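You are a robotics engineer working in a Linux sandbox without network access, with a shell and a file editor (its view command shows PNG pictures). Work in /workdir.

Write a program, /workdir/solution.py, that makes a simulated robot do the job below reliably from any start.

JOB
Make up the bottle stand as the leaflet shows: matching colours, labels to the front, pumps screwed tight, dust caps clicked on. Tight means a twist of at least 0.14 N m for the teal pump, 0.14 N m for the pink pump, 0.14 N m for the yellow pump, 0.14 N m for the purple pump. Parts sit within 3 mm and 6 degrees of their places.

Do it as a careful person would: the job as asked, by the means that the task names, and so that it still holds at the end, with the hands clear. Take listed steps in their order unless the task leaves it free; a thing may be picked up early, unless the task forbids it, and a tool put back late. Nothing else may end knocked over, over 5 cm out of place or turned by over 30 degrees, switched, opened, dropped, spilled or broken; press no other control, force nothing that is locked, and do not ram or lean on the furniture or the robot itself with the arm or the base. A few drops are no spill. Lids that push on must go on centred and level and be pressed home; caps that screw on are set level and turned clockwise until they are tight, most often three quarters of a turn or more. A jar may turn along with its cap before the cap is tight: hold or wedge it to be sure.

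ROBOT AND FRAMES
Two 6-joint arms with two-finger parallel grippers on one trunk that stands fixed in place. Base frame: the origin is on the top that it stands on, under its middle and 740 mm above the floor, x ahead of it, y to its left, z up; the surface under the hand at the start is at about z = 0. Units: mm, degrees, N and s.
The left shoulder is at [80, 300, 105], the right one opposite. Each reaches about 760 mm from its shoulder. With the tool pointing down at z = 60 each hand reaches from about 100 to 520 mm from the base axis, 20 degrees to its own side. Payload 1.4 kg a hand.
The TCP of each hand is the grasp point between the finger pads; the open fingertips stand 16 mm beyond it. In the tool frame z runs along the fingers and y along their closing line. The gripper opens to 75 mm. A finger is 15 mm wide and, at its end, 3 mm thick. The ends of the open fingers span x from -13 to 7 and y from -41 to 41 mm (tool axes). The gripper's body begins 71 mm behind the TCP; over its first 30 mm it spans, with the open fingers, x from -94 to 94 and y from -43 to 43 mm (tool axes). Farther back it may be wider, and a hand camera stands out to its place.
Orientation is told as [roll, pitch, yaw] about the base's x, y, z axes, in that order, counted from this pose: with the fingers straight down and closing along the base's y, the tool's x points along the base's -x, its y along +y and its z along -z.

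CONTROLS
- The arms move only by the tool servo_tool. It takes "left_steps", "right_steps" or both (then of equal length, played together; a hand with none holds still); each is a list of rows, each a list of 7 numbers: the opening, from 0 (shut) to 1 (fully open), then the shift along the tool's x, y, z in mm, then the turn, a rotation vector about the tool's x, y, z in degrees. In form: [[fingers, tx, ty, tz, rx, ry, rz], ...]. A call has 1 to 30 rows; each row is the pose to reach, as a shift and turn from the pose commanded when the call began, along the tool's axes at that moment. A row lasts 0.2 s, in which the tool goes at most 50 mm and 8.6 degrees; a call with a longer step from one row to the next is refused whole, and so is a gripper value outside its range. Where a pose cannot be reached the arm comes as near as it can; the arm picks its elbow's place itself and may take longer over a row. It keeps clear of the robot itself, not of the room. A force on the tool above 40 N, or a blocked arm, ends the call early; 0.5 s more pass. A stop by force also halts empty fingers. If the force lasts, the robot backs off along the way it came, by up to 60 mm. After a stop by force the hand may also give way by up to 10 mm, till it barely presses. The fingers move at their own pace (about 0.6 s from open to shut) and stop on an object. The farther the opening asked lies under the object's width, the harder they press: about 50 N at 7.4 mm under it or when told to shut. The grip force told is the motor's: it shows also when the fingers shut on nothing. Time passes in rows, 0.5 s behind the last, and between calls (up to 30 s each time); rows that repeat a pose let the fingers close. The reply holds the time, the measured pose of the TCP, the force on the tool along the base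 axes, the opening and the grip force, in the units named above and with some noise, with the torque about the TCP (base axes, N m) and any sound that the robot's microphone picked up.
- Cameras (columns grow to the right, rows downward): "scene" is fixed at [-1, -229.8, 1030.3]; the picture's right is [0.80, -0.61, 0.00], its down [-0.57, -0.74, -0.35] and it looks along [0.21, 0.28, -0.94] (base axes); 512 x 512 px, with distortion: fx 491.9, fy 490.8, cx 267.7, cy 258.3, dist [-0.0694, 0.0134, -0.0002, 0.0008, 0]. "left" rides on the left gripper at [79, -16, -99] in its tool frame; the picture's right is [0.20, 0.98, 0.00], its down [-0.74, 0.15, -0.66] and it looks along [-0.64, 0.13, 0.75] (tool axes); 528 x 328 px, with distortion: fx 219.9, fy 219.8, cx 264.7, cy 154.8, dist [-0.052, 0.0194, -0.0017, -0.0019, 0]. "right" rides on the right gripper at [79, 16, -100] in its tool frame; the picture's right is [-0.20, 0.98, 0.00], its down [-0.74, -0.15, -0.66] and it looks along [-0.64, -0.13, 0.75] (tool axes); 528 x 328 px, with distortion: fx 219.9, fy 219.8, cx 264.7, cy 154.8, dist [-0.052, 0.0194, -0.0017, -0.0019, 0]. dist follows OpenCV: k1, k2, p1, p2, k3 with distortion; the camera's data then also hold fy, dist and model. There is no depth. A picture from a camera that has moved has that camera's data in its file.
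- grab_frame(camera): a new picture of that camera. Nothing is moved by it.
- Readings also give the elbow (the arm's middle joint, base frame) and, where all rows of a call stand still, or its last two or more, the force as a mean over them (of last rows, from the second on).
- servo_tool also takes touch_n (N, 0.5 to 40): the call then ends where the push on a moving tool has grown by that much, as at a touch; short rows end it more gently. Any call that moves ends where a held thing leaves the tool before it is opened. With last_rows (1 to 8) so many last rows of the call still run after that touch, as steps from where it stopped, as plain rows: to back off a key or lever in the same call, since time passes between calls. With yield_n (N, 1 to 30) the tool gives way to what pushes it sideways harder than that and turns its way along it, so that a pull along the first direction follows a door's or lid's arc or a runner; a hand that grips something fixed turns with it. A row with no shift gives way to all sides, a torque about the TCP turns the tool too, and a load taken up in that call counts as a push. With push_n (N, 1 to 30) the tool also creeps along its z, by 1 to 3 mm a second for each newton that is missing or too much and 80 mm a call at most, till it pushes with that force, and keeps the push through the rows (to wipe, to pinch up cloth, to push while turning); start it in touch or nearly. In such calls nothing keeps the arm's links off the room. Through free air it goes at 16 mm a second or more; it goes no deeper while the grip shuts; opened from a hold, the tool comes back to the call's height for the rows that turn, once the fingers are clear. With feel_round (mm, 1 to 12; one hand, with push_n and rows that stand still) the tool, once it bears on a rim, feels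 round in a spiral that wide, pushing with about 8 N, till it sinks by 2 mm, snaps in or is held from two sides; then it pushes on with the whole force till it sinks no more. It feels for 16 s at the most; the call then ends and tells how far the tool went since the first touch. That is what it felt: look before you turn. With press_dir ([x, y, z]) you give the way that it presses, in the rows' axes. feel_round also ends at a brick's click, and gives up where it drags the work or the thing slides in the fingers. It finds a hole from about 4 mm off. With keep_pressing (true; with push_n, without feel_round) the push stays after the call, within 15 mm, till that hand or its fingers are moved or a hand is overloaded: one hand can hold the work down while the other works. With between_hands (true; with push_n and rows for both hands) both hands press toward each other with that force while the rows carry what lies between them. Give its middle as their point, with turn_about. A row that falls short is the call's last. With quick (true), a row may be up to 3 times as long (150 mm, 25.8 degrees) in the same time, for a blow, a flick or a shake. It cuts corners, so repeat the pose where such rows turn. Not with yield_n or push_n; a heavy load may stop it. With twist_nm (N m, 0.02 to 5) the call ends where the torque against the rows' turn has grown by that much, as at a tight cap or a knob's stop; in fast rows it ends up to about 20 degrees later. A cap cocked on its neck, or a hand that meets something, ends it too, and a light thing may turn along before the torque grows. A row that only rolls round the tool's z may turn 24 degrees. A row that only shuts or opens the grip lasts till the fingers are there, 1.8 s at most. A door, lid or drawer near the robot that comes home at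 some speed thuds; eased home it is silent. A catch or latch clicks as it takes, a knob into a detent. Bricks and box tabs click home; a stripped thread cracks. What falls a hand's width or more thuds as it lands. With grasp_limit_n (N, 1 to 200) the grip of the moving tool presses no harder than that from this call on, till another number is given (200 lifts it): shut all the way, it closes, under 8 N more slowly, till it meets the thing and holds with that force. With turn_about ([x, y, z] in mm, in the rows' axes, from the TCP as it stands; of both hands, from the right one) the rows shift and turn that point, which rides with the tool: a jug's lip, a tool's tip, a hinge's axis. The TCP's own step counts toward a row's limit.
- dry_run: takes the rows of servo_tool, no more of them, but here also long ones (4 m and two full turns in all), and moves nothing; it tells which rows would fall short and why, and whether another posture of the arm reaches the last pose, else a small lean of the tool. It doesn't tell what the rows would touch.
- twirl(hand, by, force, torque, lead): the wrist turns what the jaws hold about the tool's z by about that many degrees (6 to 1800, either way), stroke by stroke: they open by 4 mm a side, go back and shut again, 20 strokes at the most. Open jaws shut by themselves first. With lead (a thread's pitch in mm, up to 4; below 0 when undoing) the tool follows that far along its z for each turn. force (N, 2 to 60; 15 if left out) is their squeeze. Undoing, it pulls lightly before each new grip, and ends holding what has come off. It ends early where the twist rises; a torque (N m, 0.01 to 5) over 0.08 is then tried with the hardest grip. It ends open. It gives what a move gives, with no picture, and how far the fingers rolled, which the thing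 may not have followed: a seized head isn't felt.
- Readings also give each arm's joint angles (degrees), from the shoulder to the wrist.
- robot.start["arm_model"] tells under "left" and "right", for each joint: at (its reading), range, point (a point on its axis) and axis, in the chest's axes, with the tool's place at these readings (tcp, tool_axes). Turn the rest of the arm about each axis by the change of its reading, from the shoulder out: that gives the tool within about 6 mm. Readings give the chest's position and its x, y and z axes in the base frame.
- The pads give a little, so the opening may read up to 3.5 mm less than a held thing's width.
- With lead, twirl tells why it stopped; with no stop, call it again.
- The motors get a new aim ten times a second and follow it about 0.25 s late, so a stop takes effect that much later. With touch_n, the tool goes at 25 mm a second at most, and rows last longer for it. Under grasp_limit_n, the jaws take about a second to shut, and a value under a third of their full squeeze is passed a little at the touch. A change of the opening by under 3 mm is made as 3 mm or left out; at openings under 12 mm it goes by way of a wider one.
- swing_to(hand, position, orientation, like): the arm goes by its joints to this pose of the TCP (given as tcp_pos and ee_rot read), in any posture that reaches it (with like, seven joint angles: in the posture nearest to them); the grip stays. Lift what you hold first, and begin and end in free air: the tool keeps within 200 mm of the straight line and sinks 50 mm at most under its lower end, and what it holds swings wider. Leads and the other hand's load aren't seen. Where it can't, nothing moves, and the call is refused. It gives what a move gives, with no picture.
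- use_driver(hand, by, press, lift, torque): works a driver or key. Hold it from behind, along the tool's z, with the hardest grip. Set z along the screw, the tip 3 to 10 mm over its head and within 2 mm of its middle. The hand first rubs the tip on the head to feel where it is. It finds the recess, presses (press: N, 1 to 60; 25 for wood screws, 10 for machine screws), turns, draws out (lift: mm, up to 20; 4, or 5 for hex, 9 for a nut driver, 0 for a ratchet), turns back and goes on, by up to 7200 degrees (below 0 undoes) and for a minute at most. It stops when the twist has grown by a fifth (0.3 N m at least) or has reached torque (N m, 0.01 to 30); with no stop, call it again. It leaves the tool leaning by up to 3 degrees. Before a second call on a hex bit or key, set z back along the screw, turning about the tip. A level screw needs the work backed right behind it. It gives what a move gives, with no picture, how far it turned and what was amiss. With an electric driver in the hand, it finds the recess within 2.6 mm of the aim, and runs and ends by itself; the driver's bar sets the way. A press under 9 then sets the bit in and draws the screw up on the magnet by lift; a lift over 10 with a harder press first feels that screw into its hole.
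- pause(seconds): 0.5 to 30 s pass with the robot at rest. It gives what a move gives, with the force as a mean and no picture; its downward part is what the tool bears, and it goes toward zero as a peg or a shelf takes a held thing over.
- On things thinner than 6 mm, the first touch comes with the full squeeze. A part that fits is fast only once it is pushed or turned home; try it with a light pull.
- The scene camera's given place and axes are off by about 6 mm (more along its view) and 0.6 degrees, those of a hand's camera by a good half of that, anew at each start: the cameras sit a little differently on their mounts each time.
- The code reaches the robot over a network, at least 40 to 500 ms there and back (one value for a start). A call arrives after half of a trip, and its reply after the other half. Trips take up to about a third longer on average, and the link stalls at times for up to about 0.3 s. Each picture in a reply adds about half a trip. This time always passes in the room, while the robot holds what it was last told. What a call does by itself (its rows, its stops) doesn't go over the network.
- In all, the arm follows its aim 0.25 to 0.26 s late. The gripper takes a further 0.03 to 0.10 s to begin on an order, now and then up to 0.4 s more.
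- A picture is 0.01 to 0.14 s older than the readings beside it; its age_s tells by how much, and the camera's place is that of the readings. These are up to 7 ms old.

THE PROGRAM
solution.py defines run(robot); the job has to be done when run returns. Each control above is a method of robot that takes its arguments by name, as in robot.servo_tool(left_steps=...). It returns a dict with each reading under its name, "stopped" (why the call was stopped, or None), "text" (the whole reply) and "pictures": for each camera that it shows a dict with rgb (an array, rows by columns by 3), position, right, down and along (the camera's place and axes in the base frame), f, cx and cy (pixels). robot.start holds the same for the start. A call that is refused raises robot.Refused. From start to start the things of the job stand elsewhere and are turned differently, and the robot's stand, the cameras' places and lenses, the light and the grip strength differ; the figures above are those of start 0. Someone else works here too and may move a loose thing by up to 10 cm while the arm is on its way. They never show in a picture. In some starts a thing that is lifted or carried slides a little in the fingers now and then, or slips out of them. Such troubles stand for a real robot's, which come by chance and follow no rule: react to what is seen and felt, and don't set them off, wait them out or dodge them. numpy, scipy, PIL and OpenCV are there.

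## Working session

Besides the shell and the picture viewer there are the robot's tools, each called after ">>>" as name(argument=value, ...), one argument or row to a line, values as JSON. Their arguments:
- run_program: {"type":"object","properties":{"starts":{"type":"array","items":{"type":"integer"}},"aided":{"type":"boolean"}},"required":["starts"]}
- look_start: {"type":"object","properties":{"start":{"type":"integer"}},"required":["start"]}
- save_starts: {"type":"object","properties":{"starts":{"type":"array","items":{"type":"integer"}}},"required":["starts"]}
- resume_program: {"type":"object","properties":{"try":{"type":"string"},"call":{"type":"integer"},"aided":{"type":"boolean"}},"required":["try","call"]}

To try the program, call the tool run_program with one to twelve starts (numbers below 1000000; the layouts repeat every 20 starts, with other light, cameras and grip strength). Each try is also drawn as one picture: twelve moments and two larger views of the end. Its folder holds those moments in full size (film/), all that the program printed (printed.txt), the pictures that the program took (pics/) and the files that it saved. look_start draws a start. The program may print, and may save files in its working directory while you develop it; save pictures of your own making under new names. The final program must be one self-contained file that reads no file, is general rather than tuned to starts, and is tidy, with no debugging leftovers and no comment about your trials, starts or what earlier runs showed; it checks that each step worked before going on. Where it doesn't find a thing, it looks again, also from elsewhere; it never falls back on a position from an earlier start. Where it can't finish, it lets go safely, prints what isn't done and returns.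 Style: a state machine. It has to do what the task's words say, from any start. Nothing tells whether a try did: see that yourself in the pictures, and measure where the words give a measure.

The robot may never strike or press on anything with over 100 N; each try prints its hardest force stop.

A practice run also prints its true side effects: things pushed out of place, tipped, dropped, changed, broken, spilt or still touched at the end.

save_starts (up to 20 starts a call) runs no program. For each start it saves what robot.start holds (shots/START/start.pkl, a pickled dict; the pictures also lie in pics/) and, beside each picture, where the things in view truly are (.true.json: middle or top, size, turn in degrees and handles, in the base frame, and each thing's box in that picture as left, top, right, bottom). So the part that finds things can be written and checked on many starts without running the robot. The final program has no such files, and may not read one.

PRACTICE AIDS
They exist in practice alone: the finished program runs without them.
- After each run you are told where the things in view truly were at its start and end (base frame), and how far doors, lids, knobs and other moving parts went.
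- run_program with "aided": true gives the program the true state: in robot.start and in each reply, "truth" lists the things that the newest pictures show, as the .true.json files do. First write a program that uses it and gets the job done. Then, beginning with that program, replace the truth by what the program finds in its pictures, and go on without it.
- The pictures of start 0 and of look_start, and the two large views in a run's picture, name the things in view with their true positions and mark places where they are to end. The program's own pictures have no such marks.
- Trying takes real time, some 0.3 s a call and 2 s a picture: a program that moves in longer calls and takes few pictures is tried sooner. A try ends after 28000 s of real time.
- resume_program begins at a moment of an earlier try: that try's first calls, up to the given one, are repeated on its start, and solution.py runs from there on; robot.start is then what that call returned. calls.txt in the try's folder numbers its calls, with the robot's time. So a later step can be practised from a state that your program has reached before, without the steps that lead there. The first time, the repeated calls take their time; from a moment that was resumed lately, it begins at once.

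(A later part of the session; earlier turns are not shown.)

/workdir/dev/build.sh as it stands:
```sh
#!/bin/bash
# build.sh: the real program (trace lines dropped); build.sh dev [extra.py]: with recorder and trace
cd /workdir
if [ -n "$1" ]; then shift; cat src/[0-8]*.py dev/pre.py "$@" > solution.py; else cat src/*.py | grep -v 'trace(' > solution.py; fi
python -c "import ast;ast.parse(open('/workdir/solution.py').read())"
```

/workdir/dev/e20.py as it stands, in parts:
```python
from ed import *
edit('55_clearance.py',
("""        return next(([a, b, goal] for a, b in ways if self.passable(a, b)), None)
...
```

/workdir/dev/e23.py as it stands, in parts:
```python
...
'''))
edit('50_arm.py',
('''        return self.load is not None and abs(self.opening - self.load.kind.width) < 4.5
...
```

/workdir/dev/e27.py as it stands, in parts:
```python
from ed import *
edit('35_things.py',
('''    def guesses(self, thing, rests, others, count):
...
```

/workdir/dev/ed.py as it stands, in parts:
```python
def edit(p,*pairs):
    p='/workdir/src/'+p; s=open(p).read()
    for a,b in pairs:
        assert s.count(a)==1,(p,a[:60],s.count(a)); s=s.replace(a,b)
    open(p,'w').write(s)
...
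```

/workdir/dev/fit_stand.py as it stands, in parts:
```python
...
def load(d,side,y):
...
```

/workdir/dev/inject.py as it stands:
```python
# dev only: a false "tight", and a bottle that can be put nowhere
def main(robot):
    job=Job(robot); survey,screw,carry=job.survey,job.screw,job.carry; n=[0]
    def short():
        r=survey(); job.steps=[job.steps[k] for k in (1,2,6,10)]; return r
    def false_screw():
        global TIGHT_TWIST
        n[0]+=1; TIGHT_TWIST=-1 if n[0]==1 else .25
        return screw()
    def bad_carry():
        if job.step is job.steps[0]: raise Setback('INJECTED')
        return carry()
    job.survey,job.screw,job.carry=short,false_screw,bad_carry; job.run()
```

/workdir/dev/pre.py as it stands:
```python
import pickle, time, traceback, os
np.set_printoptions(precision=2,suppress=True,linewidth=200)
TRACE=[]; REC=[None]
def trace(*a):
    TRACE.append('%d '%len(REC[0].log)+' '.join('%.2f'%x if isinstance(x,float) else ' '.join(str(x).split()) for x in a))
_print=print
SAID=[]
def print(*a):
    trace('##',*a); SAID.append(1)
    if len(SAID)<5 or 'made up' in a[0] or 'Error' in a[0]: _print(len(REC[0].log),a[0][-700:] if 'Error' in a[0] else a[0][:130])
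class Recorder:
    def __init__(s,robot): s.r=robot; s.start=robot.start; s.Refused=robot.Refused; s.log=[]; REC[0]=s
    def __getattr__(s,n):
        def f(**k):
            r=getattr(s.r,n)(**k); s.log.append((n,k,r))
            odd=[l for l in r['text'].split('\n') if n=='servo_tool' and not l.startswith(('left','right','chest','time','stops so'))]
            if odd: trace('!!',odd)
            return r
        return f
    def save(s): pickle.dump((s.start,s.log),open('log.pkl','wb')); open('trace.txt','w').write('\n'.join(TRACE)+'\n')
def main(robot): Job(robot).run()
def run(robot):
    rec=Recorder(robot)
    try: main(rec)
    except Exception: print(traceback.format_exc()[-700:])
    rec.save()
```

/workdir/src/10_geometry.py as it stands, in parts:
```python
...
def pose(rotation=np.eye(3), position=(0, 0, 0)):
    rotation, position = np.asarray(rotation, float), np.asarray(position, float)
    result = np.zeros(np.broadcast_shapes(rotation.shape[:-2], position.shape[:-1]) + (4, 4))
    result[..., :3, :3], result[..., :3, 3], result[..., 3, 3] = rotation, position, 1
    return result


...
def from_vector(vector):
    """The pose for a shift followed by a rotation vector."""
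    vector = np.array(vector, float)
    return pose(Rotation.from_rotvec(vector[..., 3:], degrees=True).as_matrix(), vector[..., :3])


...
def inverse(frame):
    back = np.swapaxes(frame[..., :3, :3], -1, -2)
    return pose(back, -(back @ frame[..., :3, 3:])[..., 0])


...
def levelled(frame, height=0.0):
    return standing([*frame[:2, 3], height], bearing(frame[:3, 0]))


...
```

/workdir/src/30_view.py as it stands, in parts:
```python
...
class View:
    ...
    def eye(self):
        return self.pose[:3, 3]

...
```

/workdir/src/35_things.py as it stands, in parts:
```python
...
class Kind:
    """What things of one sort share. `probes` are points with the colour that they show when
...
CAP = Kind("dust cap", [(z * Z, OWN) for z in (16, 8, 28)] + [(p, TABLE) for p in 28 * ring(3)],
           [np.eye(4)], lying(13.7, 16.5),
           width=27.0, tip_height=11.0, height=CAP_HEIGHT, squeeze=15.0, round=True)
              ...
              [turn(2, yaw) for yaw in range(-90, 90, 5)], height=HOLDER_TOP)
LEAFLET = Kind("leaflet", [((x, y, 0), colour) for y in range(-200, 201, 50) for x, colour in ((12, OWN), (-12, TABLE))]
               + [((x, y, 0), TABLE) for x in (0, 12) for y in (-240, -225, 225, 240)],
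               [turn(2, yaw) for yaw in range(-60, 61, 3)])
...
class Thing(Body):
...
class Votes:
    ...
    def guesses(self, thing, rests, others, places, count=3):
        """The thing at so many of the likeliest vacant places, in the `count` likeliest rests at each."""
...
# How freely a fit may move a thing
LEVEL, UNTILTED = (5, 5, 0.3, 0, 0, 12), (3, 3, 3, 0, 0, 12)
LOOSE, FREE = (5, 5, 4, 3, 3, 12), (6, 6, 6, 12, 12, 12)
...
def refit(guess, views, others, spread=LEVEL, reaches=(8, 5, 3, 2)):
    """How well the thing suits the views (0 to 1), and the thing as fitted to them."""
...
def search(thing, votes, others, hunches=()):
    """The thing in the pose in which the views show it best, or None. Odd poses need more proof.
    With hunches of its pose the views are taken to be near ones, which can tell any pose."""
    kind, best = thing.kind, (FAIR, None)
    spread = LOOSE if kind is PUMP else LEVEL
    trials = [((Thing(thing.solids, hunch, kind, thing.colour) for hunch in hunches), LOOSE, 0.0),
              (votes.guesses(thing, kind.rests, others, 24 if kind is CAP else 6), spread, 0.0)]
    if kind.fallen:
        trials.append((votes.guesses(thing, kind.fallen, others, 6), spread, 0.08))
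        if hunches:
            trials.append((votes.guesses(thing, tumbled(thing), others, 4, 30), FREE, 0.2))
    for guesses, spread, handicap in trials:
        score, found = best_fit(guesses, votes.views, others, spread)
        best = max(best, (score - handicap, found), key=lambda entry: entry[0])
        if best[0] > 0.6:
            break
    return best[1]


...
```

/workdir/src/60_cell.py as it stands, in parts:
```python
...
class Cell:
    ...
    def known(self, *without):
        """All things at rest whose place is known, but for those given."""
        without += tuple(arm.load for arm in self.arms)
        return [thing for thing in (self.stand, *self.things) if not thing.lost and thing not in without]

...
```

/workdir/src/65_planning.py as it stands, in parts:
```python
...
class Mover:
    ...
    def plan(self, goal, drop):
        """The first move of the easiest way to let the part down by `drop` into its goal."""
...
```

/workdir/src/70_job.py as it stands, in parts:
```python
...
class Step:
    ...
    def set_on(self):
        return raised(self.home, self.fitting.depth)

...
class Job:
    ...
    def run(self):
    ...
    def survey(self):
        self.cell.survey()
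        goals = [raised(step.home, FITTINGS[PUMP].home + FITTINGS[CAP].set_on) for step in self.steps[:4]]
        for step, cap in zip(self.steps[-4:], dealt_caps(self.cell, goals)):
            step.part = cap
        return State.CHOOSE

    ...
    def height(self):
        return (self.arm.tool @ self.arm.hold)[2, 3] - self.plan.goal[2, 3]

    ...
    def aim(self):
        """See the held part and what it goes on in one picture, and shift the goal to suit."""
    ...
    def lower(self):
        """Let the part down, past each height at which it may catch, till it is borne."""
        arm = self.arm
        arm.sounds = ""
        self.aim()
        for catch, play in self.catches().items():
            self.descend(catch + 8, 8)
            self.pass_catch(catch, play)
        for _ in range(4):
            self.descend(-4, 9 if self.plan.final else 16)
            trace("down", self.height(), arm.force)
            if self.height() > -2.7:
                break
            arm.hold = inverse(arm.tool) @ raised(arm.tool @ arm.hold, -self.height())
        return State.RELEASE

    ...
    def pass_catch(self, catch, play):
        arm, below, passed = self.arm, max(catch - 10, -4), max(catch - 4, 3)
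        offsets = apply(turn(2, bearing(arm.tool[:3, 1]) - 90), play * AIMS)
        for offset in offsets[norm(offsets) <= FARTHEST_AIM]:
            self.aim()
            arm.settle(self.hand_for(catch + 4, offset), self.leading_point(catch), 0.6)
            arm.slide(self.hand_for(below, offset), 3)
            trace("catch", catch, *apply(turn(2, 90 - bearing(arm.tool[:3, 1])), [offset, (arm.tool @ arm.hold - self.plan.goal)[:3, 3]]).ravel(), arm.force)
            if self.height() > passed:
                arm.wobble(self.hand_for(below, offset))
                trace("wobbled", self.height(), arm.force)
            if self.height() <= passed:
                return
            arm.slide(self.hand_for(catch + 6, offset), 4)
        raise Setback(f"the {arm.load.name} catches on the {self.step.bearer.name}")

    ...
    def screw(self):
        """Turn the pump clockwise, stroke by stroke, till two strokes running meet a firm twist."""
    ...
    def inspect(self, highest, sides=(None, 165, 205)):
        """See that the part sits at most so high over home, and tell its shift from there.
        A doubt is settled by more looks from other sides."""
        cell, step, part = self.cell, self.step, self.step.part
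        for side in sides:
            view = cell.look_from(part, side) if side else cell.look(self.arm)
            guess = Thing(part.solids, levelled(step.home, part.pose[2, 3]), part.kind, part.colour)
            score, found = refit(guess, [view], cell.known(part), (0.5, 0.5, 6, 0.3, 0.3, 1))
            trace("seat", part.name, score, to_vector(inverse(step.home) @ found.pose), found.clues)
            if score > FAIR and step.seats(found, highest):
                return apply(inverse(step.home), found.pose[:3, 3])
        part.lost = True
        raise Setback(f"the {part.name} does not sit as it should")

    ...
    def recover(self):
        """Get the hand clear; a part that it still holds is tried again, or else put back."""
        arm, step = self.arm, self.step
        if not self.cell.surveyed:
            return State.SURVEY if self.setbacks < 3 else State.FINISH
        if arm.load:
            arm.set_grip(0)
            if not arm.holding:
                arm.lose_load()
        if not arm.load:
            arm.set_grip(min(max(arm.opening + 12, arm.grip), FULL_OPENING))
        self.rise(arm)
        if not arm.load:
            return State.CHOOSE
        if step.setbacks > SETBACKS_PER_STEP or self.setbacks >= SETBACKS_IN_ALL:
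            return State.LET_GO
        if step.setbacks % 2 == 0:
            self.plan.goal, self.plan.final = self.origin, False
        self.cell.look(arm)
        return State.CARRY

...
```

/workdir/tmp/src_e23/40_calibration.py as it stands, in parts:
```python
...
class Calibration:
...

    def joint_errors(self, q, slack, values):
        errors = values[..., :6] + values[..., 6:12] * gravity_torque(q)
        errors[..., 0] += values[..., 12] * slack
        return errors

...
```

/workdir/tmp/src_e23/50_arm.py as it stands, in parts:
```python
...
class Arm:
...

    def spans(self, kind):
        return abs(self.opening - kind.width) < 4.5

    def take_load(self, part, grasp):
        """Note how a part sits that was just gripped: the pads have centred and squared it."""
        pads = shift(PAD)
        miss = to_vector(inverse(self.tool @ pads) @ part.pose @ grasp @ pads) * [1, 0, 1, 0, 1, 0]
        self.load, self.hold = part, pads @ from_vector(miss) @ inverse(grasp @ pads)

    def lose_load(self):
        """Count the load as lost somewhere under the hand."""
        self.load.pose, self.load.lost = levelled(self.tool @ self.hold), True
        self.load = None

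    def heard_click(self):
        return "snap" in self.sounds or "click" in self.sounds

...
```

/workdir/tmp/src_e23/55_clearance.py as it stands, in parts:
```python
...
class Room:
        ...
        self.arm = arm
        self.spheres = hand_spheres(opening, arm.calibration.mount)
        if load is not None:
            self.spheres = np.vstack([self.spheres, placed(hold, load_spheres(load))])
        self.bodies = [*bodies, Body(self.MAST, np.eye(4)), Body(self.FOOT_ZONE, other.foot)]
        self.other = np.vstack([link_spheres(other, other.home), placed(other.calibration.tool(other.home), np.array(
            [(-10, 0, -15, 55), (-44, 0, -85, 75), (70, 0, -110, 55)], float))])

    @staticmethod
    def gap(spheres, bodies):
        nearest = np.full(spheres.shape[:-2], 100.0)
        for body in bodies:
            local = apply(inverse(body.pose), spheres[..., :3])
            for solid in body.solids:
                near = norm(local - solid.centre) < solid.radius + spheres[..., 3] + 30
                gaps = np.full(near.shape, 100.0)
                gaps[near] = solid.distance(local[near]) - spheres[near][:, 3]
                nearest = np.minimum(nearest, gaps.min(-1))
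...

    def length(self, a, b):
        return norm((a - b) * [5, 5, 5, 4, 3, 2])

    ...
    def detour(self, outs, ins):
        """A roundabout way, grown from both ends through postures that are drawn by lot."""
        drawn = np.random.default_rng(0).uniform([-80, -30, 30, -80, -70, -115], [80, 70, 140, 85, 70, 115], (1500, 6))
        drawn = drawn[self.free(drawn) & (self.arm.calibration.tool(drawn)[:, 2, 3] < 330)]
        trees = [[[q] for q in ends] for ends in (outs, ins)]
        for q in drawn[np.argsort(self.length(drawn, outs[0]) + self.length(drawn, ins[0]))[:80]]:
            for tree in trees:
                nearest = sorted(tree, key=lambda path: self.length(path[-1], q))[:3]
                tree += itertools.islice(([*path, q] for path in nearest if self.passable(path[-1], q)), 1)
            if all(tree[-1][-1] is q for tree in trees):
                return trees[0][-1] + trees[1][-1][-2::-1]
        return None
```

```bash
cd /workdir; cat src/10_geometry.py src/20_solids.py src/25_shapes.py
```

```text
"""Make up the bottle stand: bottles into their pockets, pumps screwed on, dust caps clicked on.

The job is a state machine (class Job, at the end of the file):

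    SURVEY -> CHOOSE -> LOCATE -> REACH -> PICK -> CARRY -> LOWER -> RELEASE
                 ^                                                      |
                 +---------------- CHECK <- (SCREW or PRESS) <----------+
    CHOOSE -> REVIEW -> FINISH        when no step is left that can be done
    any state -> RECOVER (-> LET_GO)  when a step does not work out

The motors' readings miss the hand's true pose by millimetres and degrees, so both arms are
first calibrated by pictures of the stand. Every thing is found by laying the outline of its
shape on the hand cameras' pictures, and the same shapes serve to plan clear ways and grasps.
"""

import enum
import functools
import itertools
from dataclasses import dataclass, field

import cv2
import numpy as np
from scipy.optimize import linear_sum_assignment
from scipy.spatial import ConvexHull
from scipy.spatial.transform import Rotation

# ---------------------------------------------------------------------------
# Poses (4 x 4 matrices, mm and degrees; most helpers also take stacks of them)
# ---------------------------------------------------------------------------

X, Y, Z = np.eye(3)


def pose(rotation=np.eye(3), position=(0, 0, 0)):
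    rotation, position = np.asarray(rotation, float), np.asarray(position, float)
    result = np.zeros(np.broadcast_shapes(rotation.shape[:-2], position.shape[:-1]) + (4, 4))
    result[..., :3, :3], result[..., :3, 3], result[..., 3, 3] = rotation, position, 1
    return result


def shift(vector):
    return pose(position=vector)


def turn(axis, degrees):
    """A turn about the x, y or z axis (0, 1, 2)."""
    angle = np.radians(degrees)
    result = np.zeros(np.shape(angle) + (4, 4)) + np.eye(4)
    a, b = (axis + 1) % 3, (axis + 2) % 3
    result[..., a, a] = result[..., b, b] = np.cos(angle)
    result[..., b, a] = np.sin(angle)
    result[..., a, b] = -np.sin(angle)
    return result


def from_vector(vector):
    """The pose for a shift followed by a rotation vector."""
    vector = np.array(vector, float)
    return pose(Rotation.from_rotvec(vector[..., 3:], degrees=True).as_matrix(), vector[..., :3])


def to_vector(frame):
    turned = Rotation.from_matrix(frame[..., :3, :3].copy()).as_rotvec(degrees=True)
    return np.concatenate([frame[..., :3, 3], turned], -1)


def inverse(frame):
    back = np.swapaxes(frame[..., :3, :3], -1, -2)
    return pose(back, -(back @ frame[..., :3, 3:])[..., 0])


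def apply(frame, points):
    points = np.asarray(points, float)
    if points.ndim == 1:
        return frame[..., :3, :3] @ points + frame[..., :3, 3]
    return points @ np.swapaxes(frame[..., :3, :3], -1, -2) + frame[..., None, :3, 3]


def norm(vector):
    return np.linalg.norm(vector, axis=-1)


def unit(vector):
    return vector / (norm(vector)[..., None] + 1e-12)


def dot(a, b):
    return (a * b).sum(-1)


def wrap(degrees, period=360):
    return (degrees + period / 2) % period - period / 2


def bearing(vector):
    return np.degrees(np.arctan2(vector[..., 1], vector[..., 0]))


def angle_between(a, b):
    return np.degrees(np.arccos(np.clip(dot(unit(a), unit(b)), -1, 1)))


def tilt_of(frame):
    return angle_between(frame[..., :3, 2], Z)


def standing(position, yaw=0.0):
    return shift(position) @ turn(2, yaw)


def levelled(frame, height=0.0):
    return standing([*frame[:2, 3], height], bearing(frame[:3, 0]))


def raised(frame, heights):
    return shift(np.multiply.outer(heights, Z)) @ frame


# ---------------------------------------------------------------------------
# Arm kinematics. Joints: base, shoulder, elbow, wrist pitch, wrist swing, roll
# ---------------------------------------------------------------------------

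DOWN = pose(np.diag([-1.0, 1.0, -1.0]))
SHOULDER = np.array([20.0, 0.0, 105.0])      # from the foot of the base axis
UPPER_ARM = np.array([0.0, 0.0, 264.0])
FOREARM = np.array([-60.0, 0.0, 245.0])
WRIST_LINK = 74.1
WRIST_TO_TCP = np.array([44.0, 0.0, 166.3])
JOINT_LOW = np.array([-145.0, -88.0, 2.0, -88.0, -88.0, -118.0])
JOINT_HIGH = np.array([145.0, 118.0, 175.0, 88.0, 88.0, 118.0])
ELBOW_STRAIGHT = np.degrees(np.arctan2(-FOREARM[0], FOREARM[2]))


def tool_pose(position, yaw, lean):
    """Fingers down, heading `yaw`, their tips swung ahead by `lean` about the closing line."""
    return standing(position, yaw) @ turn(1, -np.asarray(lean, float)) @ DOWN


def arm_frames(q):
    """Frames of the shoulder, elbow, pitch joint, wrist and tool, from the foot of the arm."""
    shoulder = turn(2, q[..., 0]) @ shift(SHOULDER) @ turn(1, q[..., 1])
    elbow = shoulder @ shift(UPPER_ARM) @ turn(1, q[..., 2])
    pitch = elbow @ shift(FOREARM) @ turn(1, q[..., 3] - 180)
    wrist = pitch @ shift(-WRIST_LINK * Z) @ turn(0, q[..., 4])
    return shoulder, elbow, pitch, wrist, wrist @ turn(2, q[..., 5]) @ DOWN @ shift(WRIST_TO_TCP)


def arm_joints(tool):
    """Joint angles for a tool pose; out of reach, the elbow comes out straight."""
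    wrist = apply(tool, -WRIST_TO_TCP)
    base = bearing(wrist)
    local = turn(2, -base) @ tool @ DOWN
    pitch = np.arctan2(local[..., 0, 2], local[..., 2, 2])
    swing = -np.arcsin(np.clip(local[..., 1, 2], -1, 1))
    roll = np.arctan2(local[..., 1, 0], local[..., 1, 1])
    out = norm(wrist[..., :2]) + WRIST_LINK * np.sin(pitch) - SHOULDER[0]
    up = wrist[..., 2] + WRIST_LINK * np.cos(pitch) - SHOULDER[2]
    a, b = norm(UPPER_ARM), norm(FOREARM)
    bend = np.arccos(np.clip((out ** 2 + up ** 2 - a * a - b * b) / (2 * a * b), -1, 1))
    shoulder = np.degrees(np.arctan2(out, up) - np.arctan2(b * np.sin(bend), a + b * np.cos(bend)))
    elbow = np.degrees(bend) + ELBOW_STRAIGHT
    return np.stack([base, shoulder, elbow, np.degrees(pitch) + 180 - shoulder - elbow,
                     np.degrees(swing), np.degrees(roll)], -1)


def joint_margin(q):
    """Degrees left to the nearest joint end or to a nearly straight elbow."""
    ends = np.minimum(q - JOINT_LOW, JOINT_HIGH - q).min(-1)
    return np.minimum(ends, (q[..., 2] - ELBOW_STRAIGHT - 12) / 2)


def gravity_torque(q):
    """Rough torque (N m) of the arm's own weight on each joint."""
    shoulder, elbow, pitch, wrist, tool = arm_frames(q)
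    weights = [(14.0, apply(shoulder, UPPER_ARM / 2)), (10.0, apply(elbow, FOREARM / 2)),
               (4.5, pitch[..., :3, 3]), (4.0, wrist[..., :3, 3]),
               (7.0, apply(tool, [-40, 0, -100]))]
    torque = np.zeros(q.shape)
    for index, (frame, axis) in enumerate([(shoulder, 1), (elbow, 1), (pitch, 1), (wrist, 0)]):
        moment = sum(weight * (at - frame[..., :3, 3]) for weight, at in weights[index:]) / 1000
        torque[..., index + 1] = (moment[..., 0] * frame[..., 1, axis]
                                  - moment[..., 1] * frame[..., 0, axis])
    return torque


# ---------------------------------------------------------------------------
# Shapes: convex solids that serve for seeing, hiding and clearance alike
# ---------------------------------------------------------------------------

TEAL, PINK, YELLOW, PURPLE, WHITE, GREY, DARK, WOOD, TABLE = range(9)
SET_COLOURS = {TEAL: "teal", PINK: "pink", YELLOW: "yellow", PURPLE: "purple"}


@dataclass
class Edges:
    """Samples along edges, each between a face and a side, rounded by `radius`."""
    points: np.ndarray
    face: np.ndarray
    side: np.ndarray
    radius: float = 0.0
    painted: bool = False       # shows wherever its face does, not only on the outline

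    def seen_from(self, eye):
        """Points and outward directions of the samples that show as a border."""
        sight = unit(eye - self.points)
        face, side = dot(sight, self.face), dot(sight, self.side)
        if self.painted:
            return self.points[face > 0.15], self.side[face > 0.15]
        outward = unit(abs(side)[:, None] * self.face + abs(face)[:, None] * self.side)
        points = self.points + self.radius * (outward - self.face - self.side)
        return points[face * side < 0], outward[face * side < 0]


@dataclass
class Flanks:
    """The two sides of a cylinder about the z axis."""
    radius: float
    heights: np.ndarray

    def seen_from(self, eye):
        spread = np.arccos(min(self.radius / (norm(eye[:2]) + 1e-9), 1.0))
        angles = np.arctan2(eye[1], eye[0]) + np.repeat([spread, -spread], len(self.heights))
        outward = np.stack([np.cos(angles), np.sin(angles), 0 * angles], 1)
        return self.radius * outward + np.tile(self.heights, 2)[:, None] * Z, outward


class Solid:
    """A convex solid of one colour, with the edges by which it is located."""

    def __init__(self, colour, corners, edges=()):
        self.colour, self.corners, self.edges = colour, np.asarray(corners, float), list(edges)
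        planes = np.unique(ConvexHull(self.corners).equations.round(5), axis=0)
        self.normals, self.offsets = planes[:, :3], planes[:, 3]
        self.centre = self.corners.mean(0)
        self.radius = norm(self.corners - self.centre).max()

    def distance(self, points):
        """A lower bound of the distance to the solid, negative inside."""
        return (points @ self.normals.T + self.offsets).max(-1)

    def depth(self, eye, rays):
        """How far each ray runs before it meets the solid."""
        slope = self.normals @ rays.T
        with np.errstate(divide="ignore", invalid="ignore"):
            run = -(self.normals @ eye + self.offsets)[:, None] / slope
        enter = np.where(slope < 0, run, -np.inf).max(0)
        leave = np.where(slope >= 0, run, np.inf).min(0)
        return np.where((enter < leave) & (enter > 0), enter, np.inf)


@dataclass(eq=False)
class Body:
    solids: list
    pose: np.ndarray

    @property
    def corners(self):
        return np.vstack([solid.corners for solid in self.solids])


def block(colour, corners, edged=True, rounding=0.0, painted=None, spacing=4.1):
    """A six-sided solid from its corners in x, y, z order; `painted` is the face of a decal."""
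    corners = np.array(corners, float)
    grid = corners.reshape(2, 2, 2, 3)
    normals = {}
    for axis, end in itertools.product(range(3), range(2)):
        face = grid.take(end, axis)
        normal = unit(np.cross(face[1, 1] - face[0, 0], face[1, 0] - face[0, 1]))
        normals[axis, end] = normal * np.sign(normal @ (face.mean((0, 1)) - corners.mean(0)))
    samples = []
    for first, second in itertools.permutations(normals, 2):
        wanted = first < second if painted is None else normals[first] @ painted > 0.9
        if wanted and first[0] != second[0]:
            ends = dict([first, second])
            start, stop = grid[tuple(ends.get(axis, slice(None)) for axis in range(3))]
            for point in np.linspace(start, stop, int(norm(stop - start) / spacing) + 3)[1:-1]:
                samples.append([point, normals[first], normals[second]])
    edges = [Edges(*np.swapaxes(samples, 0, 1), rounding, painted is not None)] if edged else []
    return Solid(colour, corners, edges)


def box(colour, xs, ys, zs, **style):
    return block(colour, list(itertools.product(xs, ys, zs)), **style)


def ring(count):
    angles = np.arange(count) * 2 * np.pi / count
    return np.stack([np.cos(angles), np.sin(angles), 0 * angles], 1)


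def rim(radius, height, face, rounding=0.0, painted=False):
    side = ring(36)
    return Edges(radius * side + height * Z, np.tile(face, (36, 1)), side, rounding, painted)


def cylinder(colour, radius, low, high, edged=True, rounding=0.0):
    corners = np.vstack([radius * ring(16) + height * Z for height in (low, high)])
    edges = [rim(radius, low, -Z, rounding), rim(radius, high, Z, rounding),
             Flanks(radius, np.linspace(low, high, int((high - low) / 2) + 3)[1:-1])]
    return Solid(colour, corners, edges if edged else [])


@functools.lru_cache(maxsize=64)
def hand_solids(opening):
    """The fingers and the palm in the tool frame."""
    solids = [box(DARK, (-94, 14), (-50, 50), (-101, -60), edged=False)]
    for side, level in itertools.product((1, -1), range(3)):
        corners = [[xs[i], side * (opening / 2 + ys[j]), z] for i in (0, 1) for j in (0, 1)
                   for z, xs, ys in FINGER_SECTIONS[level:level + 2]]
        solids.append(block(DARK, corners, edged=level < 2, spacing=2.9))
    return solids


PAD = np.array([-2.5, 0.0, 8.0])        # middle of the finger pads in the tool frame
NAIL = np.array([5.5, 0.0, 16.0])       # the lowest edge of fingers that lean ahead
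FINGER_SECTIONS = [(16.0, (-6.0, 5.5), (0.0, 3.2)), (-2.3, (-21.9, 3.9), (0.2, 6.15)),
                   (-40.0, (-56.5, 7.0), (2.8, 17.8)), (-62.0, (-94.0, 12.0), (3.0, 28.0))]


POCKET_PITCH, POCKET_HALF, STAND_TOP = 68.0, 21.3, 34.0


def stand_solids():
    """The stand about the middle of its pocket row; the colour tabs lie toward -x."""
    half, heights, style = POCKET_HALF, (2.0, STAND_TOP), {"rounding": 2.15}
    middles = [(1.5 - colour) * POCKET_PITCH for colour in SET_COLOURS]
    walls = np.sort([-140.8, 140.8] + [y + end for y in middles for end in (-half, half)])
    return ([box(WHITE, xs, walls[[0, -1]], heights, **style) for xs in ((-60.7, -half), (half, 45.7))]
            + [box(WHITE, (-half, half), ys, heights, **style) for ys in walls.reshape(-1, 2)]
            + [box(DARK, (-22, 22), (-130, 130), (0, 28), edged=False)]
            + [box(colour, (-52.05, -32.05), (y - 20, y + 20), (33, 34.2), painted=Z, spacing=2.9)
               for colour, y in zip(SET_COLOURS, middles)])


BOTTLE_HEIGHT, PUMP_HEIGHT, TUBE_LENGTH, CAP_HEIGHT, HOLDER_TOP = 86.0, 47.0, 62.0, 33.2, 76.0


def bottle_solids(colour):
    """A bottle about the middle of its foot; the label faces -x."""
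    mouth = cylinder(DARK, 6.1, BOTTLE_HEIGHT - 1, BOTTLE_HEIGHT + 0.1)
    mouth.edges = [rim(6.1, BOTTLE_HEIGHT, Z, painted=True)]
    return [box(colour, (-20, 20), (-20, 20), (0.3, 70.7), rounding=3.0),
            cylinder(colour, 10.2, 70.7, BOTTLE_HEIGHT, rounding=0.5), mouth,
            box(WHITE, (-20.1, -19), (-16.15, 16.15), (28.1, 65.1), painted=-X, spacing=3.3)]


def pump_solids(colour):
    """A pump about the lower end of its collar."""
    return [cylinder(colour, 13.7, 0, 17.8, rounding=0.5),
            cylinder(colour, 11.8, 17.8, 24, rounding=0.5),
            cylinder(colour, 7, 24, 28, edged=False),
            cylinder(WHITE, 8.2, 32.4, PUMP_HEIGHT, rounding=1.0)]


def tube_solid():
    """The dip tube under a pump; it shows well only from near by."""
    tube = cylinder(WHITE, 2.1, -TUBE_LENGTH, 0)
    tube.edges = [rim(2.1, -TUBE_LENGTH, -Z, 1.5), Flanks(2.1, np.linspace(4 - TUBE_LENGTH, -4, 14))]
    return tube


def cap_solids(colour):
    """A dust cap about the middle of its open end."""
    return [cylinder(colour, 13.7, 0.5, CAP_HEIGHT)]


def holder_solids():
    """The pump holder: a board on two legs with feet."""
    solids = [box(WOOD, (-115.4, 115.4), (-25.2, 25.2), (66, HOLDER_TOP), rounding=1.0)]
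    for end in (-110.3, 110.3):
        solids += [box(WOOD, (end - 5, end + 5), (-25.2, 25.2), (6, 66), rounding=1.0),
                   box(WOOD, (end - 10.6, end + 10.6), (-45, 45), (0, 6), rounding=1.0)]
    return solids


def leaflet_solids():
    """The leaflet on its easel, about the middle of its front lower edge; it leans toward +x."""
    corners = [[xs[end], y, z] for end in (0, 1) for y in (-210, 210)
               for z, xs in ((0, (0, 150)), (265, (140, 150)))]
    return [block(WHITE, corners, painted=unit(np.array([-265.0, 0, 140])), spacing=9.0)]
```

```bash
cd /workdir; cat src/30_view.py; grep -n "wrap\|\bY\b" dev/*.py | head; cat dev/unused.py
```

```text
# ---------------------------------------------------------------------------
# Pictures
# ---------------------------------------------------------------------------

TABLE_TINT = np.array([0.84, 1.0, 1.18])
EDGE_NOISE = 0.6            # pixels


def sample(image, pixels):
    """Bilinear values of an image at any array of pixels; zero outside it."""
    flat = pixels.reshape(-1, 2).astype(np.float32)
    grid = np.zeros((len(flat) // 256 + 1, 256, 2), np.float32)
    grid.reshape(-1, 2)[:len(flat)] = flat
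    values = cv2.remap(image, grid, None, cv2.INTER_LINEAR).reshape((-1,) + image.shape[2:])
    return values[:len(flat)].reshape(pixels.shape[:-1] + image.shape[2:])


def local_mean(values, mask, usual):
    """The mean of the masked values round each pixel; where there are none, the usual value."""
    total, count = (cv2.blur(cv2.blur(np.float32(layer), (61, 61)), (61, 61)) for layer in (values * mask, mask))
    return (total + 0.05 * usual) / (count + 0.05)


def colour_maps(image):
    """One soft mask per colour, with light and colour cast judged by the blue table."""
    hue, strength, light = cv2.split(cv2.cvtColor(image[::3, ::3], cv2.COLOR_RGB2HSV))
    blue = image[::3, ::3][(hue > 195) & (hue < 240) & (strength > 0.1) & (light > 0.22)]
    table = np.median(blue, 0) if len(blue) > 200 else TABLE_TINT * 0.45
    balanced = (image * TABLE_TINT / table / TABLE_TINT[2]).astype(np.float32)
    hue, strength, light = cv2.split(cv2.cvtColor(balanced, cv2.COLOR_RGB2HSV))

    def tinted(low, high, least, darkest):
        return ((hue - low) % 360 < high - low) & (strength > least) & (light > darkest)

    bleached, bluish = image.min(-1) > 0.88, tinted(197, 235, 0.17, 0.35)
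    pale = strength < local_mean(strength, bluish & (strength > 0.21), 0.288) - 0.05
    masks = {
        TEAL: tinted(150, 197, 0.33, 0.15),
        PINK: tinted(322, 373, 0.2, 0.45),
        YELLOW: tinted(35, 68, 0.5, 0.4) & (hue + 60 * strength > 73),
        PURPLE: tinted(241, 300, 0.22, 0.3),
        TABLE: bluish & ~pale,
        WHITE: (strength < 0.3) & (light > 0.9) & ~tinted(130, 375, 0.12, 0) | bleached,
        GREY: pale & (light > 0.72 - strength) & ~tinted(270, 480, 0.06, 0) & ~bleached,
    }
    masks[WOOD] = tinted(14, 40, 0.3, 0.25) & ~masks[YELLOW]
    masks[DARK] = (light < 0.8) & ~np.any(list(masks.values()), 0)
    return {colour: cv2.GaussianBlur(mask.astype(np.uint8) * 255, (0, 0), 0.7)
            for colour, mask in masks.items()}


class View:
    """A picture with its lens, its colour maps and the believed pose of its camera."""

    def __init__(self, picture):
        axes = np.array([picture["right"], picture["down"], picture["along"]], float).T
        self.pose = pose(Rotation.from_matrix(axes).as_matrix(), picture["position"])
        self.focal = np.array([picture["f"], picture.get("fy", picture["f"])], float)
        self.centre = np.array([picture["cx"], picture["cy"]], float)
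        self.lens = np.array(picture.get("dist", np.zeros(5)), float)
        self.image = cv2.GaussianBlur(np.asarray(picture["rgb"], np.float32) / 255, (0, 0), 0.7)
        self.size = np.array(self.image.shape[1::-1])
        self.colours = colour_maps(self.image)
        self.robot_parts = []

    @property
    def eye(self):
        return self.pose[:3, 3]

    def distort(self, points):
        k1, k2, p1, p2, k3 = self.lens
        x, y = points[..., 0], points[..., 1]
        r2 = np.minimum(x * x + y * y, 4.0)
        gain = 1 + r2 * (k1 + r2 * (k2 + r2 * k3)) + 2 * (p1 * y + p2 * x).clip(-0.1, 0.1)
        return np.stack([x * gain + p2 * r2, y * gain + p1 * r2], -1)

    def pixels_of(self, local):
        """Pixels of points given in the camera's frame."""
        flat = local[..., :2] / np.maximum(local[..., 2:], 1.0)
        return self.distort(flat) * self.focal + self.centre

    def project(self, points):
        return self.pixels_of(apply(inverse(self.pose), points))

    def rays(self, pixels):
        flat = seen = (pixels - self.centre) / self.focal
        for _ in range(4):
            flat = flat + seen - self.distort(flat)
        return unit(flat @ self.pose[:3, :2].T + self.pose[:3, 2])

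    def on_level(self, pixels, height):
        """Where the rays through these pixels meet a level plane."""
        rays = self.rays(pixels)
        return self.eye + rays * (height - self.eye[2]) / np.minimum(rays[..., 2:], -1e-3)

    def shows(self, pixels, border=2):
        return ((pixels >= border) & (pixels <= self.size - 1 - border)).all(-1)

    def cast(self, pixels, bodies):
        """Depth and colour of what the bodies put at these pixels, and which body it is."""
        rays = self.rays(pixels)
        depth = np.full(len(rays), np.inf)
        colour, owner = np.full(len(rays), TABLE), np.full(len(rays), -1)
        for index, body in enumerate(bodies):
            eye = (self.eye - body.pose[:3, 3]) @ body.pose[:3, :3]
            local = rays @ body.pose[:3, :3]
            for solid in body.solids:
                towards = solid.centre - eye
                reach = towards @ towards - solid.radius ** 2
                near = np.flatnonzero(local @ towards > (np.sqrt(reach) if reach > 0 else -np.inf))
                if len(near):
                    run = solid.depth(eye, local[near])
                    first = run < depth[near]
                    hit = near[first]
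                    depth[hit], colour[hit], owner[hit] = run[first], solid.colour, index
        return depth, colour, owner

    def sees(self, points, bodies):
        """Which of the points lie in the picture and are hidden by nothing."""
        local = apply(inverse(self.pose), points)
        pixels = self.pixels_of(local)
        depth = self.cast(pixels, [*bodies, *self.robot_parts])[0]
        return self.shows(pixels) & (local[:, 2] > 15) & (depth > norm(local))

    def share_of(self, colours, pixels):
        """How much each row of pixels shows its row's colour."""
        result = np.zeros(pixels.shape[:-1])
        for colour in np.unique(colours):
            result[colours == colour] = sample(self.colours[colour], pixels[colours == colour]) / 255
        return result


class Outline:
    """The borders that a body should show in a view, and where the picture has them."""

    def __init__(self, view, body, others):
        self.view = view
        eye = apply(inverse(body.pose), view.eye)
        parts = [(*edges.seen_from(eye), solid.colour)
                 for solid in body.solids for edges in solid.edges]
        points, outward = (np.vstack([part[k] for part in parts]) for k in (0, 1))
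        colours = np.concatenate([np.full(len(part[0]), part[2]) for part in parts])
        to_camera = inverse(view.pose) @ body.pose
        local = apply(to_camera, points)
        pixels = view.pixels_of(local)
        along, across = (view.pixels_of(apply(to_camera, points + 0.1 * way)) - pixels
                         for way in (np.cross(outward, unit(eye - points)), outward))
        normals = unit(along[:, ::-1] * [1, -1])
        normals *= np.sign(dot(normals, across))[:, None]

        shown = np.flatnonzero(view.shows(pixels, 4) & (local[:, 2] > 15))
        beyond = max(2, 1 + 1.5 * view.focal[0] / norm(eye - body.solids[0].centre))      # a rounded edge
        probes = pixels[shown, None] + np.array([-1.3, beyond, -3.5, 3.5])[:, None] * normals[shown, None]
        depth, colour, owner = (values.reshape(-1, 4) for values in view.cast(
            probes.reshape(-1, 2), [body, *others, *view.robot_parts]))
        nearer = depth < norm(local[shown])[:, None] - np.where(owner == 0, 14, 2)
        shown = shown[(owner[:, 0] == 0) & (colour[:, 0] == colours[shown])
                      & (colour[:, 1] != colours[shown]) & ~nearer[:, 1]
                      & ~(nearer & (owner != 0)).any(1)]
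        self.points, self.colours = points[shown], colours[shown]
        self.pixels, self.normals = pixels[shown], normals[shown]
        self.found = np.zeros(len(shown), bool)

    def snap(self, reach):
        """Move each pixel to the likeliest border within `reach` of it."""
        steps = np.arange(-reach - 2, reach + 2.1, 0.5)
        line = self.pixels[:, None] + steps[:, None] * self.normals[:, None]
        profile, share = sample(self.view.image, line), self.view.share_of(self.colours, line)
        contrast = norm(profile[:, 6:-2] - profile[:, 2:-6]) * self.view.shows(line[:, 4:-4])
        leaving = share[:, :-8] * (1 - 0.8 * share[:, 8:])
        steps, rows = steps[4:-4], np.arange(len(line))
        peak = contrast >= np.maximum(np.roll(contrast, 1, 1), np.roll(contrast, -1, 1))
        peak[:, [0, -1]] = False
        score = peak * np.sqrt(contrast) * (0.15 + leaving) * np.exp(-0.5 * (steps / reach) ** 2)
        best = score.argmax(1).clip(1, len(steps) - 2)
        before, top, after = (contrast[rows, best + k] for k in (-1, 0, 1))
        offset = steps[best] + 0.25 * ((before - after) / (before - 2 * top + after - 1e-9)).clip(-1, 1)
        self.pixels = self.pixels + offset[:, None] * self.normals
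        self.found = peak[rows, best] & (top > 0.035) & (
            (leaving[rows, best] > 0.15) | np.isin(self.colours, (GREY, WHITE, DARK)))
        self.weights = self.found * np.minimum(top / 0.12, 1)

    def misfit(self, body_pose):
        """Pixels by which the body, so placed, misses each found border."""
        pixels = self.view.pixels_of(apply(inverse(self.view.pose) @ body_pose, self.points))
        return dot(pixels - self.pixels, self.normals)


@dataclass
class Fit:
    pose: np.ndarray
    matched: int                # border samples that agree with the pose
    expected: int
    information: np.ndarray

    @property
    def support(self):
        return self.matched / (self.expected + 4)


def fit_body(body, views, others, spread, reaches=(6, 3, 2), frame=None):
    """Lay a body's outline on the pictures. `spread` tells how far its pose may be off, along
    and about the axes of `frame` (its own, if none is given)."""
    frame = body.pose if frame is None else frame
    rest = inverse(frame) @ body.pose
    prior = np.diag(np.maximum(spread, 1e-3) ** -2.0)
    nudges = np.vstack([np.zeros(6), 1e-2 * np.eye(6)])
    change = np.zeros(6)
    for reach in reaches:
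        moved = Body(body.solids, frame @ from_vector(change) @ rest)
        outlines = [Outline(view, moved, others) for view in views]
        for outline in outlines:
            outline.snap(reach)
        weights = np.concatenate([outline.weights for outline in outlines])
        for scale in np.maximum(reach * np.array([0.6, 0.35, 0.2, 0.2]), 0.4):
            poses = frame @ from_vector(change + nudges) @ rest
            misfits = np.hstack([outline.misfit(poses) for outline in outlines])
            slopes = (misfits[1:] - misfits[0]) / 1e-2
            weighted = slopes * weights / (1 + (misfits[0] / scale) ** 2) ** 1.5 / EDGE_NOISE ** 2
            information = weighted @ slopes.T
            change = change - np.linalg.solve(information + prior, weighted @ misfits[0] + prior @ change)
    matched = int(((weights > 0) & (abs(misfits[0]) < 1.0)).sum())
    return Fit(frame @ from_vector(change) @ rest, matched, len(weights), information)


dev/e16.py:18:AIMS = np.array([0 * X, X, -X, 0 * X, 2 * X, -2 * X, Y, -Y, 3 * X, -3 * X, 4 * X, -4 * X])
dev/e17.py:22:edit('70_job.py',('''AIMS = np.array([0 * X, X, -X, 0 * X, 2 * X, -2 * X, Y, -Y, 3 * X, -3 * X, 4 * X, -4 * X])
dev/mock.py:61:        P=W@t.pose; u=min(U,key=lambda u:norm(u.pose[:3,3]-P[:3,3])); e=norm(u.pose[:3,3]-P[:3,3]); a=0 if t.kind.round else wrap(bearing(P[:3,0])-bearing(u.pose[:3,0]),180 if t.kind is HOLDER else 360)
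dev/t26.py:6:    hold=h['hold']; return shift(-apply(hold,apply(inverse(hold),PAD)[2]*Z)[1]*Y)@hold
dev/t44.py:6:    return s.replace("        votes = Votes(views)\n","        votes = Votes(views); VV.append(views)\n").replace("X, Y, Z = np.eye(3)","X, Y, Z = np.eye(3); VV=[]")
import ast,re,collections
s=open('/workdir/solution.py').read(); t=ast.parse(s); c=collections.Counter(re.findall(r'[A-Za-z_]\w*',re.sub(r'""".*?"""|#[^\n]*','',s,flags=re.S)))
names=set()
for n in ast.walk(t):
    if isinstance(n,(ast.FunctionDef,ast.ClassDef)): names.add(n.name)
    if isinstance(n,ast.Name) and isinstance(n.ctx,ast.Store): names.add(n.id)
    if isinstance(n,ast.Attribute) and isinstance(n.ctx,ast.Store): names.add(n.attr)
    if isinstance(n,ast.alias): names.add(n.asname or n.name)
print('once:',[n for n in names if c[n]<2])
for f in ast.walk(t):
    if isinstance(f,ast.FunctionDef):
        st={n.id for n in ast.walk(f) if isinstance(n,ast.Name) and isinstance(n.ctx,ast.Store)}|{a.arg for a in f.args.args}; ld={n.id for n in ast.walk(f) if isinstance(n,ast.Name) and isinstance(n.ctx,ast.Load)}
        if st-ld-{'_'}: print(f.name,st-ld-{'_'})
L=s.split('\n'); print(len(L),'long',[(i+1,len(l)) for i,l in enumerate(L) if len(l)>115]); print([l for l in L if re.search(r'\b(start [0-9]|trial|debug|trace|open\(|earlier|layout)',l)])
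```

```bash
cd /workdir; cat > dev/e31.py <<'EOF'
from ed import *
edit('10_geometry.py',('X, Y, Z = np.eye(3)','X, Z = np.array([1.0, 0.0, 0.0]), np.array([0.0, 0.0, 1.0])'),
('''def wrap(degrees, period=360):
    return (degrees + period / 2) % period - period / 2


''',''))
edit('35_things.py',('''    trials = [((Thing(thing.solids, hunch, kind, thing.colour) for hunch in hunches), LOOSE, 0.0),
              (votes''','''    rounds = [((Thing(thing.solids, hunch, kind, thing.colour) for hunch in hunches), LOOSE, 0.0),
              (votes'''),('trials.append((votes.guesses(thing, kind.fallen','rounds.append((votes.guesses(thing, kind.fallen'),
('trials.append((votes.guesses(thing, tumbled','rounds.append((votes.guesses(thing, tumbled'),('handicap in trials','handicap in rounds'),
('''LEAFLET = Kind("leaflet", [((x, y, 0), colour) for''','''LEAFLET = Kind("leaflet",
               [((x, y, 0), colour) for'''))
edit('40_calibration.py',('    def joint_errors(self, q, slack, values):','    @staticmethod\n    def joint_errors(q, slack, values):'))
edit('55_clearance.py',('    def length(self, a, b):','    @staticmethod\n    def length(a, b):'),
('''        drawn = np.random.default_rng(0).uniform([-80, -30, 30, -80, -70, -115], [80, 70, 140, 85, 70, 115], (1500, 6))
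''','''        drawn = np.random.default_rng(0).uniform([-80, -30, 30, -80, -70, -115],
                                                 [80, 70, 140, 85, 70, 115], (1500, 6))
'''))
edit('50_arm.py',('''        self.load, self.hold = part, pads @ from_vector(miss) @ inverse(grasp @ pads)
''','''        self.load, self.hold, self.sounds = part, pads @ from_vector(miss) @ inverse(grasp @ pads), ""
'''),('''    def spans(self, kind):''','''    @property
    def latched(self):
        """Whether the load is a cap that has clicked on, and would take its bottle along if lifted."""
        return self.load.kind is CAP and self.heard_click()

    def spans(self, kind):'''))
edit('70_job.py',('''        arm.sounds = ""
        self.aim()''','''        self.aim()'''),
('''            if self.height() <= passed:
                return''','''            if self.height() <= passed or arm.latched:
                return'''),
('''            if not arm.holding:
                arm.lose_load()''','''            step.fastened = arm.latched
            if arm.latched or not arm.holding:
                arm.lose_load()'''),
('''            guess = Thing(part.solids, levelled(step.home, part.pose[2, 3]), part.kind, part.colour)
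            score, found = refit(guess, [view], cell.known(part), (0.5, 0.5, 6, 0.3, 0.3, 1))
''','''            guesses = [Thing(part.solids, where, part.kind, part.colour) for where in (step.home, step.set_on)]
            score, found = max((refit(guess, [view], cell.known(part), SEATED) for guess in guesses),
                               key=lambda result: result[0])
'''))
edit('35_things.py',('''LEVEL, UNTILTED = (5, 5, 0.3, 0, 0, 12), (3, 3, 3, 0, 0, 12)''','''SEATED = (0.5, 0.5, 6, 0.3, 0.3, 1)
LEVEL, UNTILTED = (5, 5, 0.3, 0, 0, 12), (3, 3, 3, 0, 0, 12)'''))
EOF
cd dev; python e31.py; cat >> lib.py <<'EOF'
Y=np.array([0.,1,0])
def wrap(degrees, period=360): return (degrees + period / 2) % period - period / 2
EOF
cd ..; dev/build.sh; python dev/unused.py; dev/build.sh dev dev/inject.py; grep -n "fastened" src/70_job.py
```

```text
once: []
2292 long [(1234, 117)]
[]
61:    fastened: bool = False      # the twist got firm, or the click was heard
87:        return bool(self.fastened or self.turned) and norm((self.part.pose - self.home)[:3, 3] * [2, 2, 1]) < 24
155:        step.turned, step.fastened = 0.0, False
318:            self.step.fastened = part.kind is CAP and arm.heard_click()
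351:        if step.fastened and proud > HEIGHT_TOLERANCE:
361:        step.fastened, step.part.pose = True, step.home
370:        self.step.turned, self.step.fastened = 0.0, False
405:            if force <= FIRM_PRESS or not step.fastened:
408:                step.fastened |= arm.heard_click()
412:        if not step.fastened:
457:            step.fastened = arm.latched
```

```bash
cd /workdir; cat src/*.py | grep -v 'trace(' | awk 'length>112 {print NR": "length": "$0}'; cat > dev/inject2.py <<'EOF'
# dev only: a false "tight", and a cap whose goal is believed 8 mm too low
def main(robot):
    job=Job(robot); survey,screw,aim=job.survey,job.screw,job.aim; n=[0]
    def short():
        r=survey(); job.steps=[job.steps[k] for k in (2,6,10)]; return r
    stroke=job.stroke
    def false_stroke(yaws):
        f=stroke(yaws); return f or (n[0]==1 and job.step.turned>250)
    def false_screw():
        n[0]+=1
        return screw()
    def bad_aim():
        aim()
        if job.arm.load.kind is CAP and job.plan.final: job.plan.goal[2,3]=job.step.set_on[2,3]-8
    job.survey,job.screw,job.aim,job.stroke=short,false_screw,bad_aim,false_stroke; job.run()
EOF
dev/build.sh dev dev/inject2.py
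```

```text
398: 113:     total, count = (cv2.blur(cv2.blur(np.float32(layer), (61, 61)), (61, 61)) for layer in (values * mask, mask))
633: 113: PUMP = Kind("pump", [(16 * Z, OWN), (44 * Z, WHITE), (36 * Z, WHITE)] + [(p + 3 * Z, OWN) for p in 10 * ring(4)],
1225: 114:     FOOT_ZONE = [cylinder(DARK, 55, 0, 135, edged=False), box(DARK, (-50, 50), (-115, 115), (0, 65), edged=False)]
1234: 117:         self.other = np.vstack([link_spheres(other, other.home), placed(other.calibration.tool(other.home), np.array(
2267: 113:         joints = arm.calibration.joints(shift(ways + (3 - (spheres[:, 2] - spheres[:, 3]).min()) * Z) @ arm.tool)
2268: 114:         joints = joints[(joint_margin(joints) > 0) & (room.clearance(joints) > 2) & (room.elbow_room(joints) > 0)]
```

>>> run_program(
  starts=[106,108],
  aided=true,
)

```text
start 106: the program ran to its end; ended at 989 s after 475 calls; force stops 0; side effects: none; picture: runs/031_start106/film.png
truly, at the start (base frame, mm): teal refill bottle middle [329.0, 323.0, 43.0], turned 162.0 degrees; pink refill bottle middle [150.0, 95.0, 43.0], turned -80.0 degrees; yellow refill bottle middle [179.0, 240.0, 43.0], turned -103.0 degrees; purple refill bottle middle [337.0, 237.0, 43.0], turned -94.0 degrees; teal pump middle [358.0, -230.0, 69.0], turned -76.0 degrees; dust cap middle [134.0, -221.0, 17.0], turned -79.0 degrees; pink pump middle [251.0, -256.0, 69.0], turned -76.0 degrees; dust cap middle [148.0, -360.0, 17.0], turned -115.0 degrees; dust cap middle [424.0, -339.0, 17.0], turned -83.0 degrees; purple pump middle [307.0, -238.0, 78.0], turned -88.0 degrees; dust cap middle [341.0, -369.0, 17.0], turned -125.0 degrees; pump holder middle [331.0, -236.0, 38.0], turned 14.0 degrees; bottle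 stand leaflet middle [605.0, 86.0, 133.0], turned -99.0 degrees; bottle stand middle [312.0, 0.0, 17.0], turned -90.0 degrees
truly, at the end (base frame, mm): teal refill bottle middle [329.0, 323.0, 43.0], turned 162.0 degrees; pink refill bottle middle [150.0, 95.0, 43.0], turned -80.0 degrees; yellow refill bottle middle [320.0, -34.0, 55.0], turned -90.0 degrees; purple refill bottle middle [337.0, 237.0, 43.0], turned -94.0 degrees; teal pump middle [358.0, -230.0, 69.0], turned -76.0 degrees; dust cap middle [134.0, -221.0, 17.0], turned -79.0 degrees; pink pump middle [251.0, -256.0, 69.0], turned -76.0 degrees; dust cap middle [320.0, -34.0, 118.0], turned 126.0 degrees; yellow pump middle [320.0, -34.0, 75.0], turned 37.0 degrees; dust cap middle [424.0, -339.0, 17.0], turned -83.0 degrees; purple pump middle [307.0, -238.0, 78.0], turned -88.0 degrees; dust cap middle [341.0, -369.0, 17.0], turned -125.0 degrees; pump holder middle [331.0, -236.0, 38.0], turned 14.0 degrees; bottle stand middle [313.0, 0.0, 17.0], turned -90.0 degrees
212 check: the yellow pump does not sit as it should
475 The bottle stand is made up.

start 108: the program ran to its end; ended at 940 s after 507 calls; force stops 0; side effects: none; picture: runs/031_start108/film.png
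truly, at the start (base frame, mm): teal refill bottle middle [334.0, 241.0, 43.0], turned -48.0 degrees; pink refill bottle middle [188.0, 133.0, 43.0], turned -97.0 degrees; yellow refill bottle middle [251.0, 216.0, 43.0], turned -71.0 degrees; purple refill bottle middle [390.0, 113.0, 43.0], turned -131.0 degrees; teal pump middle [309.0, -340.0, 69.0], turned -97.0 degrees; dust cap middle [217.0, -450.0, 17.0], turned -63.0 degrees; pink pump middle [200.0, -328.0, 69.0], turned -97.0 degrees; dust cap middle [201.0, -512.0, 17.0], turned -71.0 degrees; yellow pump middle [364.0, -347.0, 69.0], turned -97.0 degrees; dust cap middle [462.0, -397.0, 17.0], turned -121.0 degrees; purple pump middle [255.0, -334.0, 69.0], turned -97.0 degrees; dust cap middle [343.0, -508.0, 17.0], turned 57.0 degrees; pump holder middle [282.0, -337.0, 38.0], turned -7.0 degrees; bottle stand middle [312.0, -100.0, 17.0], turned -90.0 degrees; bottle stand leaflet middle [547.0, -23.0, 133.0], turned -86.0 degrees
truly, at the end (base frame, mm): teal refill bottle middle [334.0, 241.0, 43.0], turned -48.0 degrees; pink refill bottle middle [188.0, 133.0, 43.0], turned -97.0 degrees; yellow refill bottle middle [320.0, -134.0, 55.0], turned -90.0 degrees; purple refill bottle middle [390.0, 113.0, 43.0], turned -131.0 degrees; teal pump middle [309.0, -340.0, 69.0], turned -97.0 degrees; dust cap middle [217.0, -450.0, 17.0], turned -63.0 degrees; pink pump middle [200.0, -328.0, 69.0], turned -97.0 degrees; dust cap middle [320.0, -134.0, 118.0], turned 15.0 degrees; yellow pump middle [320.0, -134.0, 75.0], turned 18.0 degrees; dust cap middle [462.0, -397.0, 17.0], turned -121.0 degrees; purple pump middle [255.0, -334.0, 69.0], turned -97.0 degrees; dust cap middle [343.0, -508.0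, 17.0], turned 57.0 degrees; pump holder middle [282.0, -337.0, 38.0], turned -7.0 degrees; bottle stand middle [313.0, -100.0, 17.0], turned -90.0 degrees
209 check: the yellow pump does not sit as it should
462 lower: the dust cap catches on the yellow pump
507 The bottle stand is made up.
```

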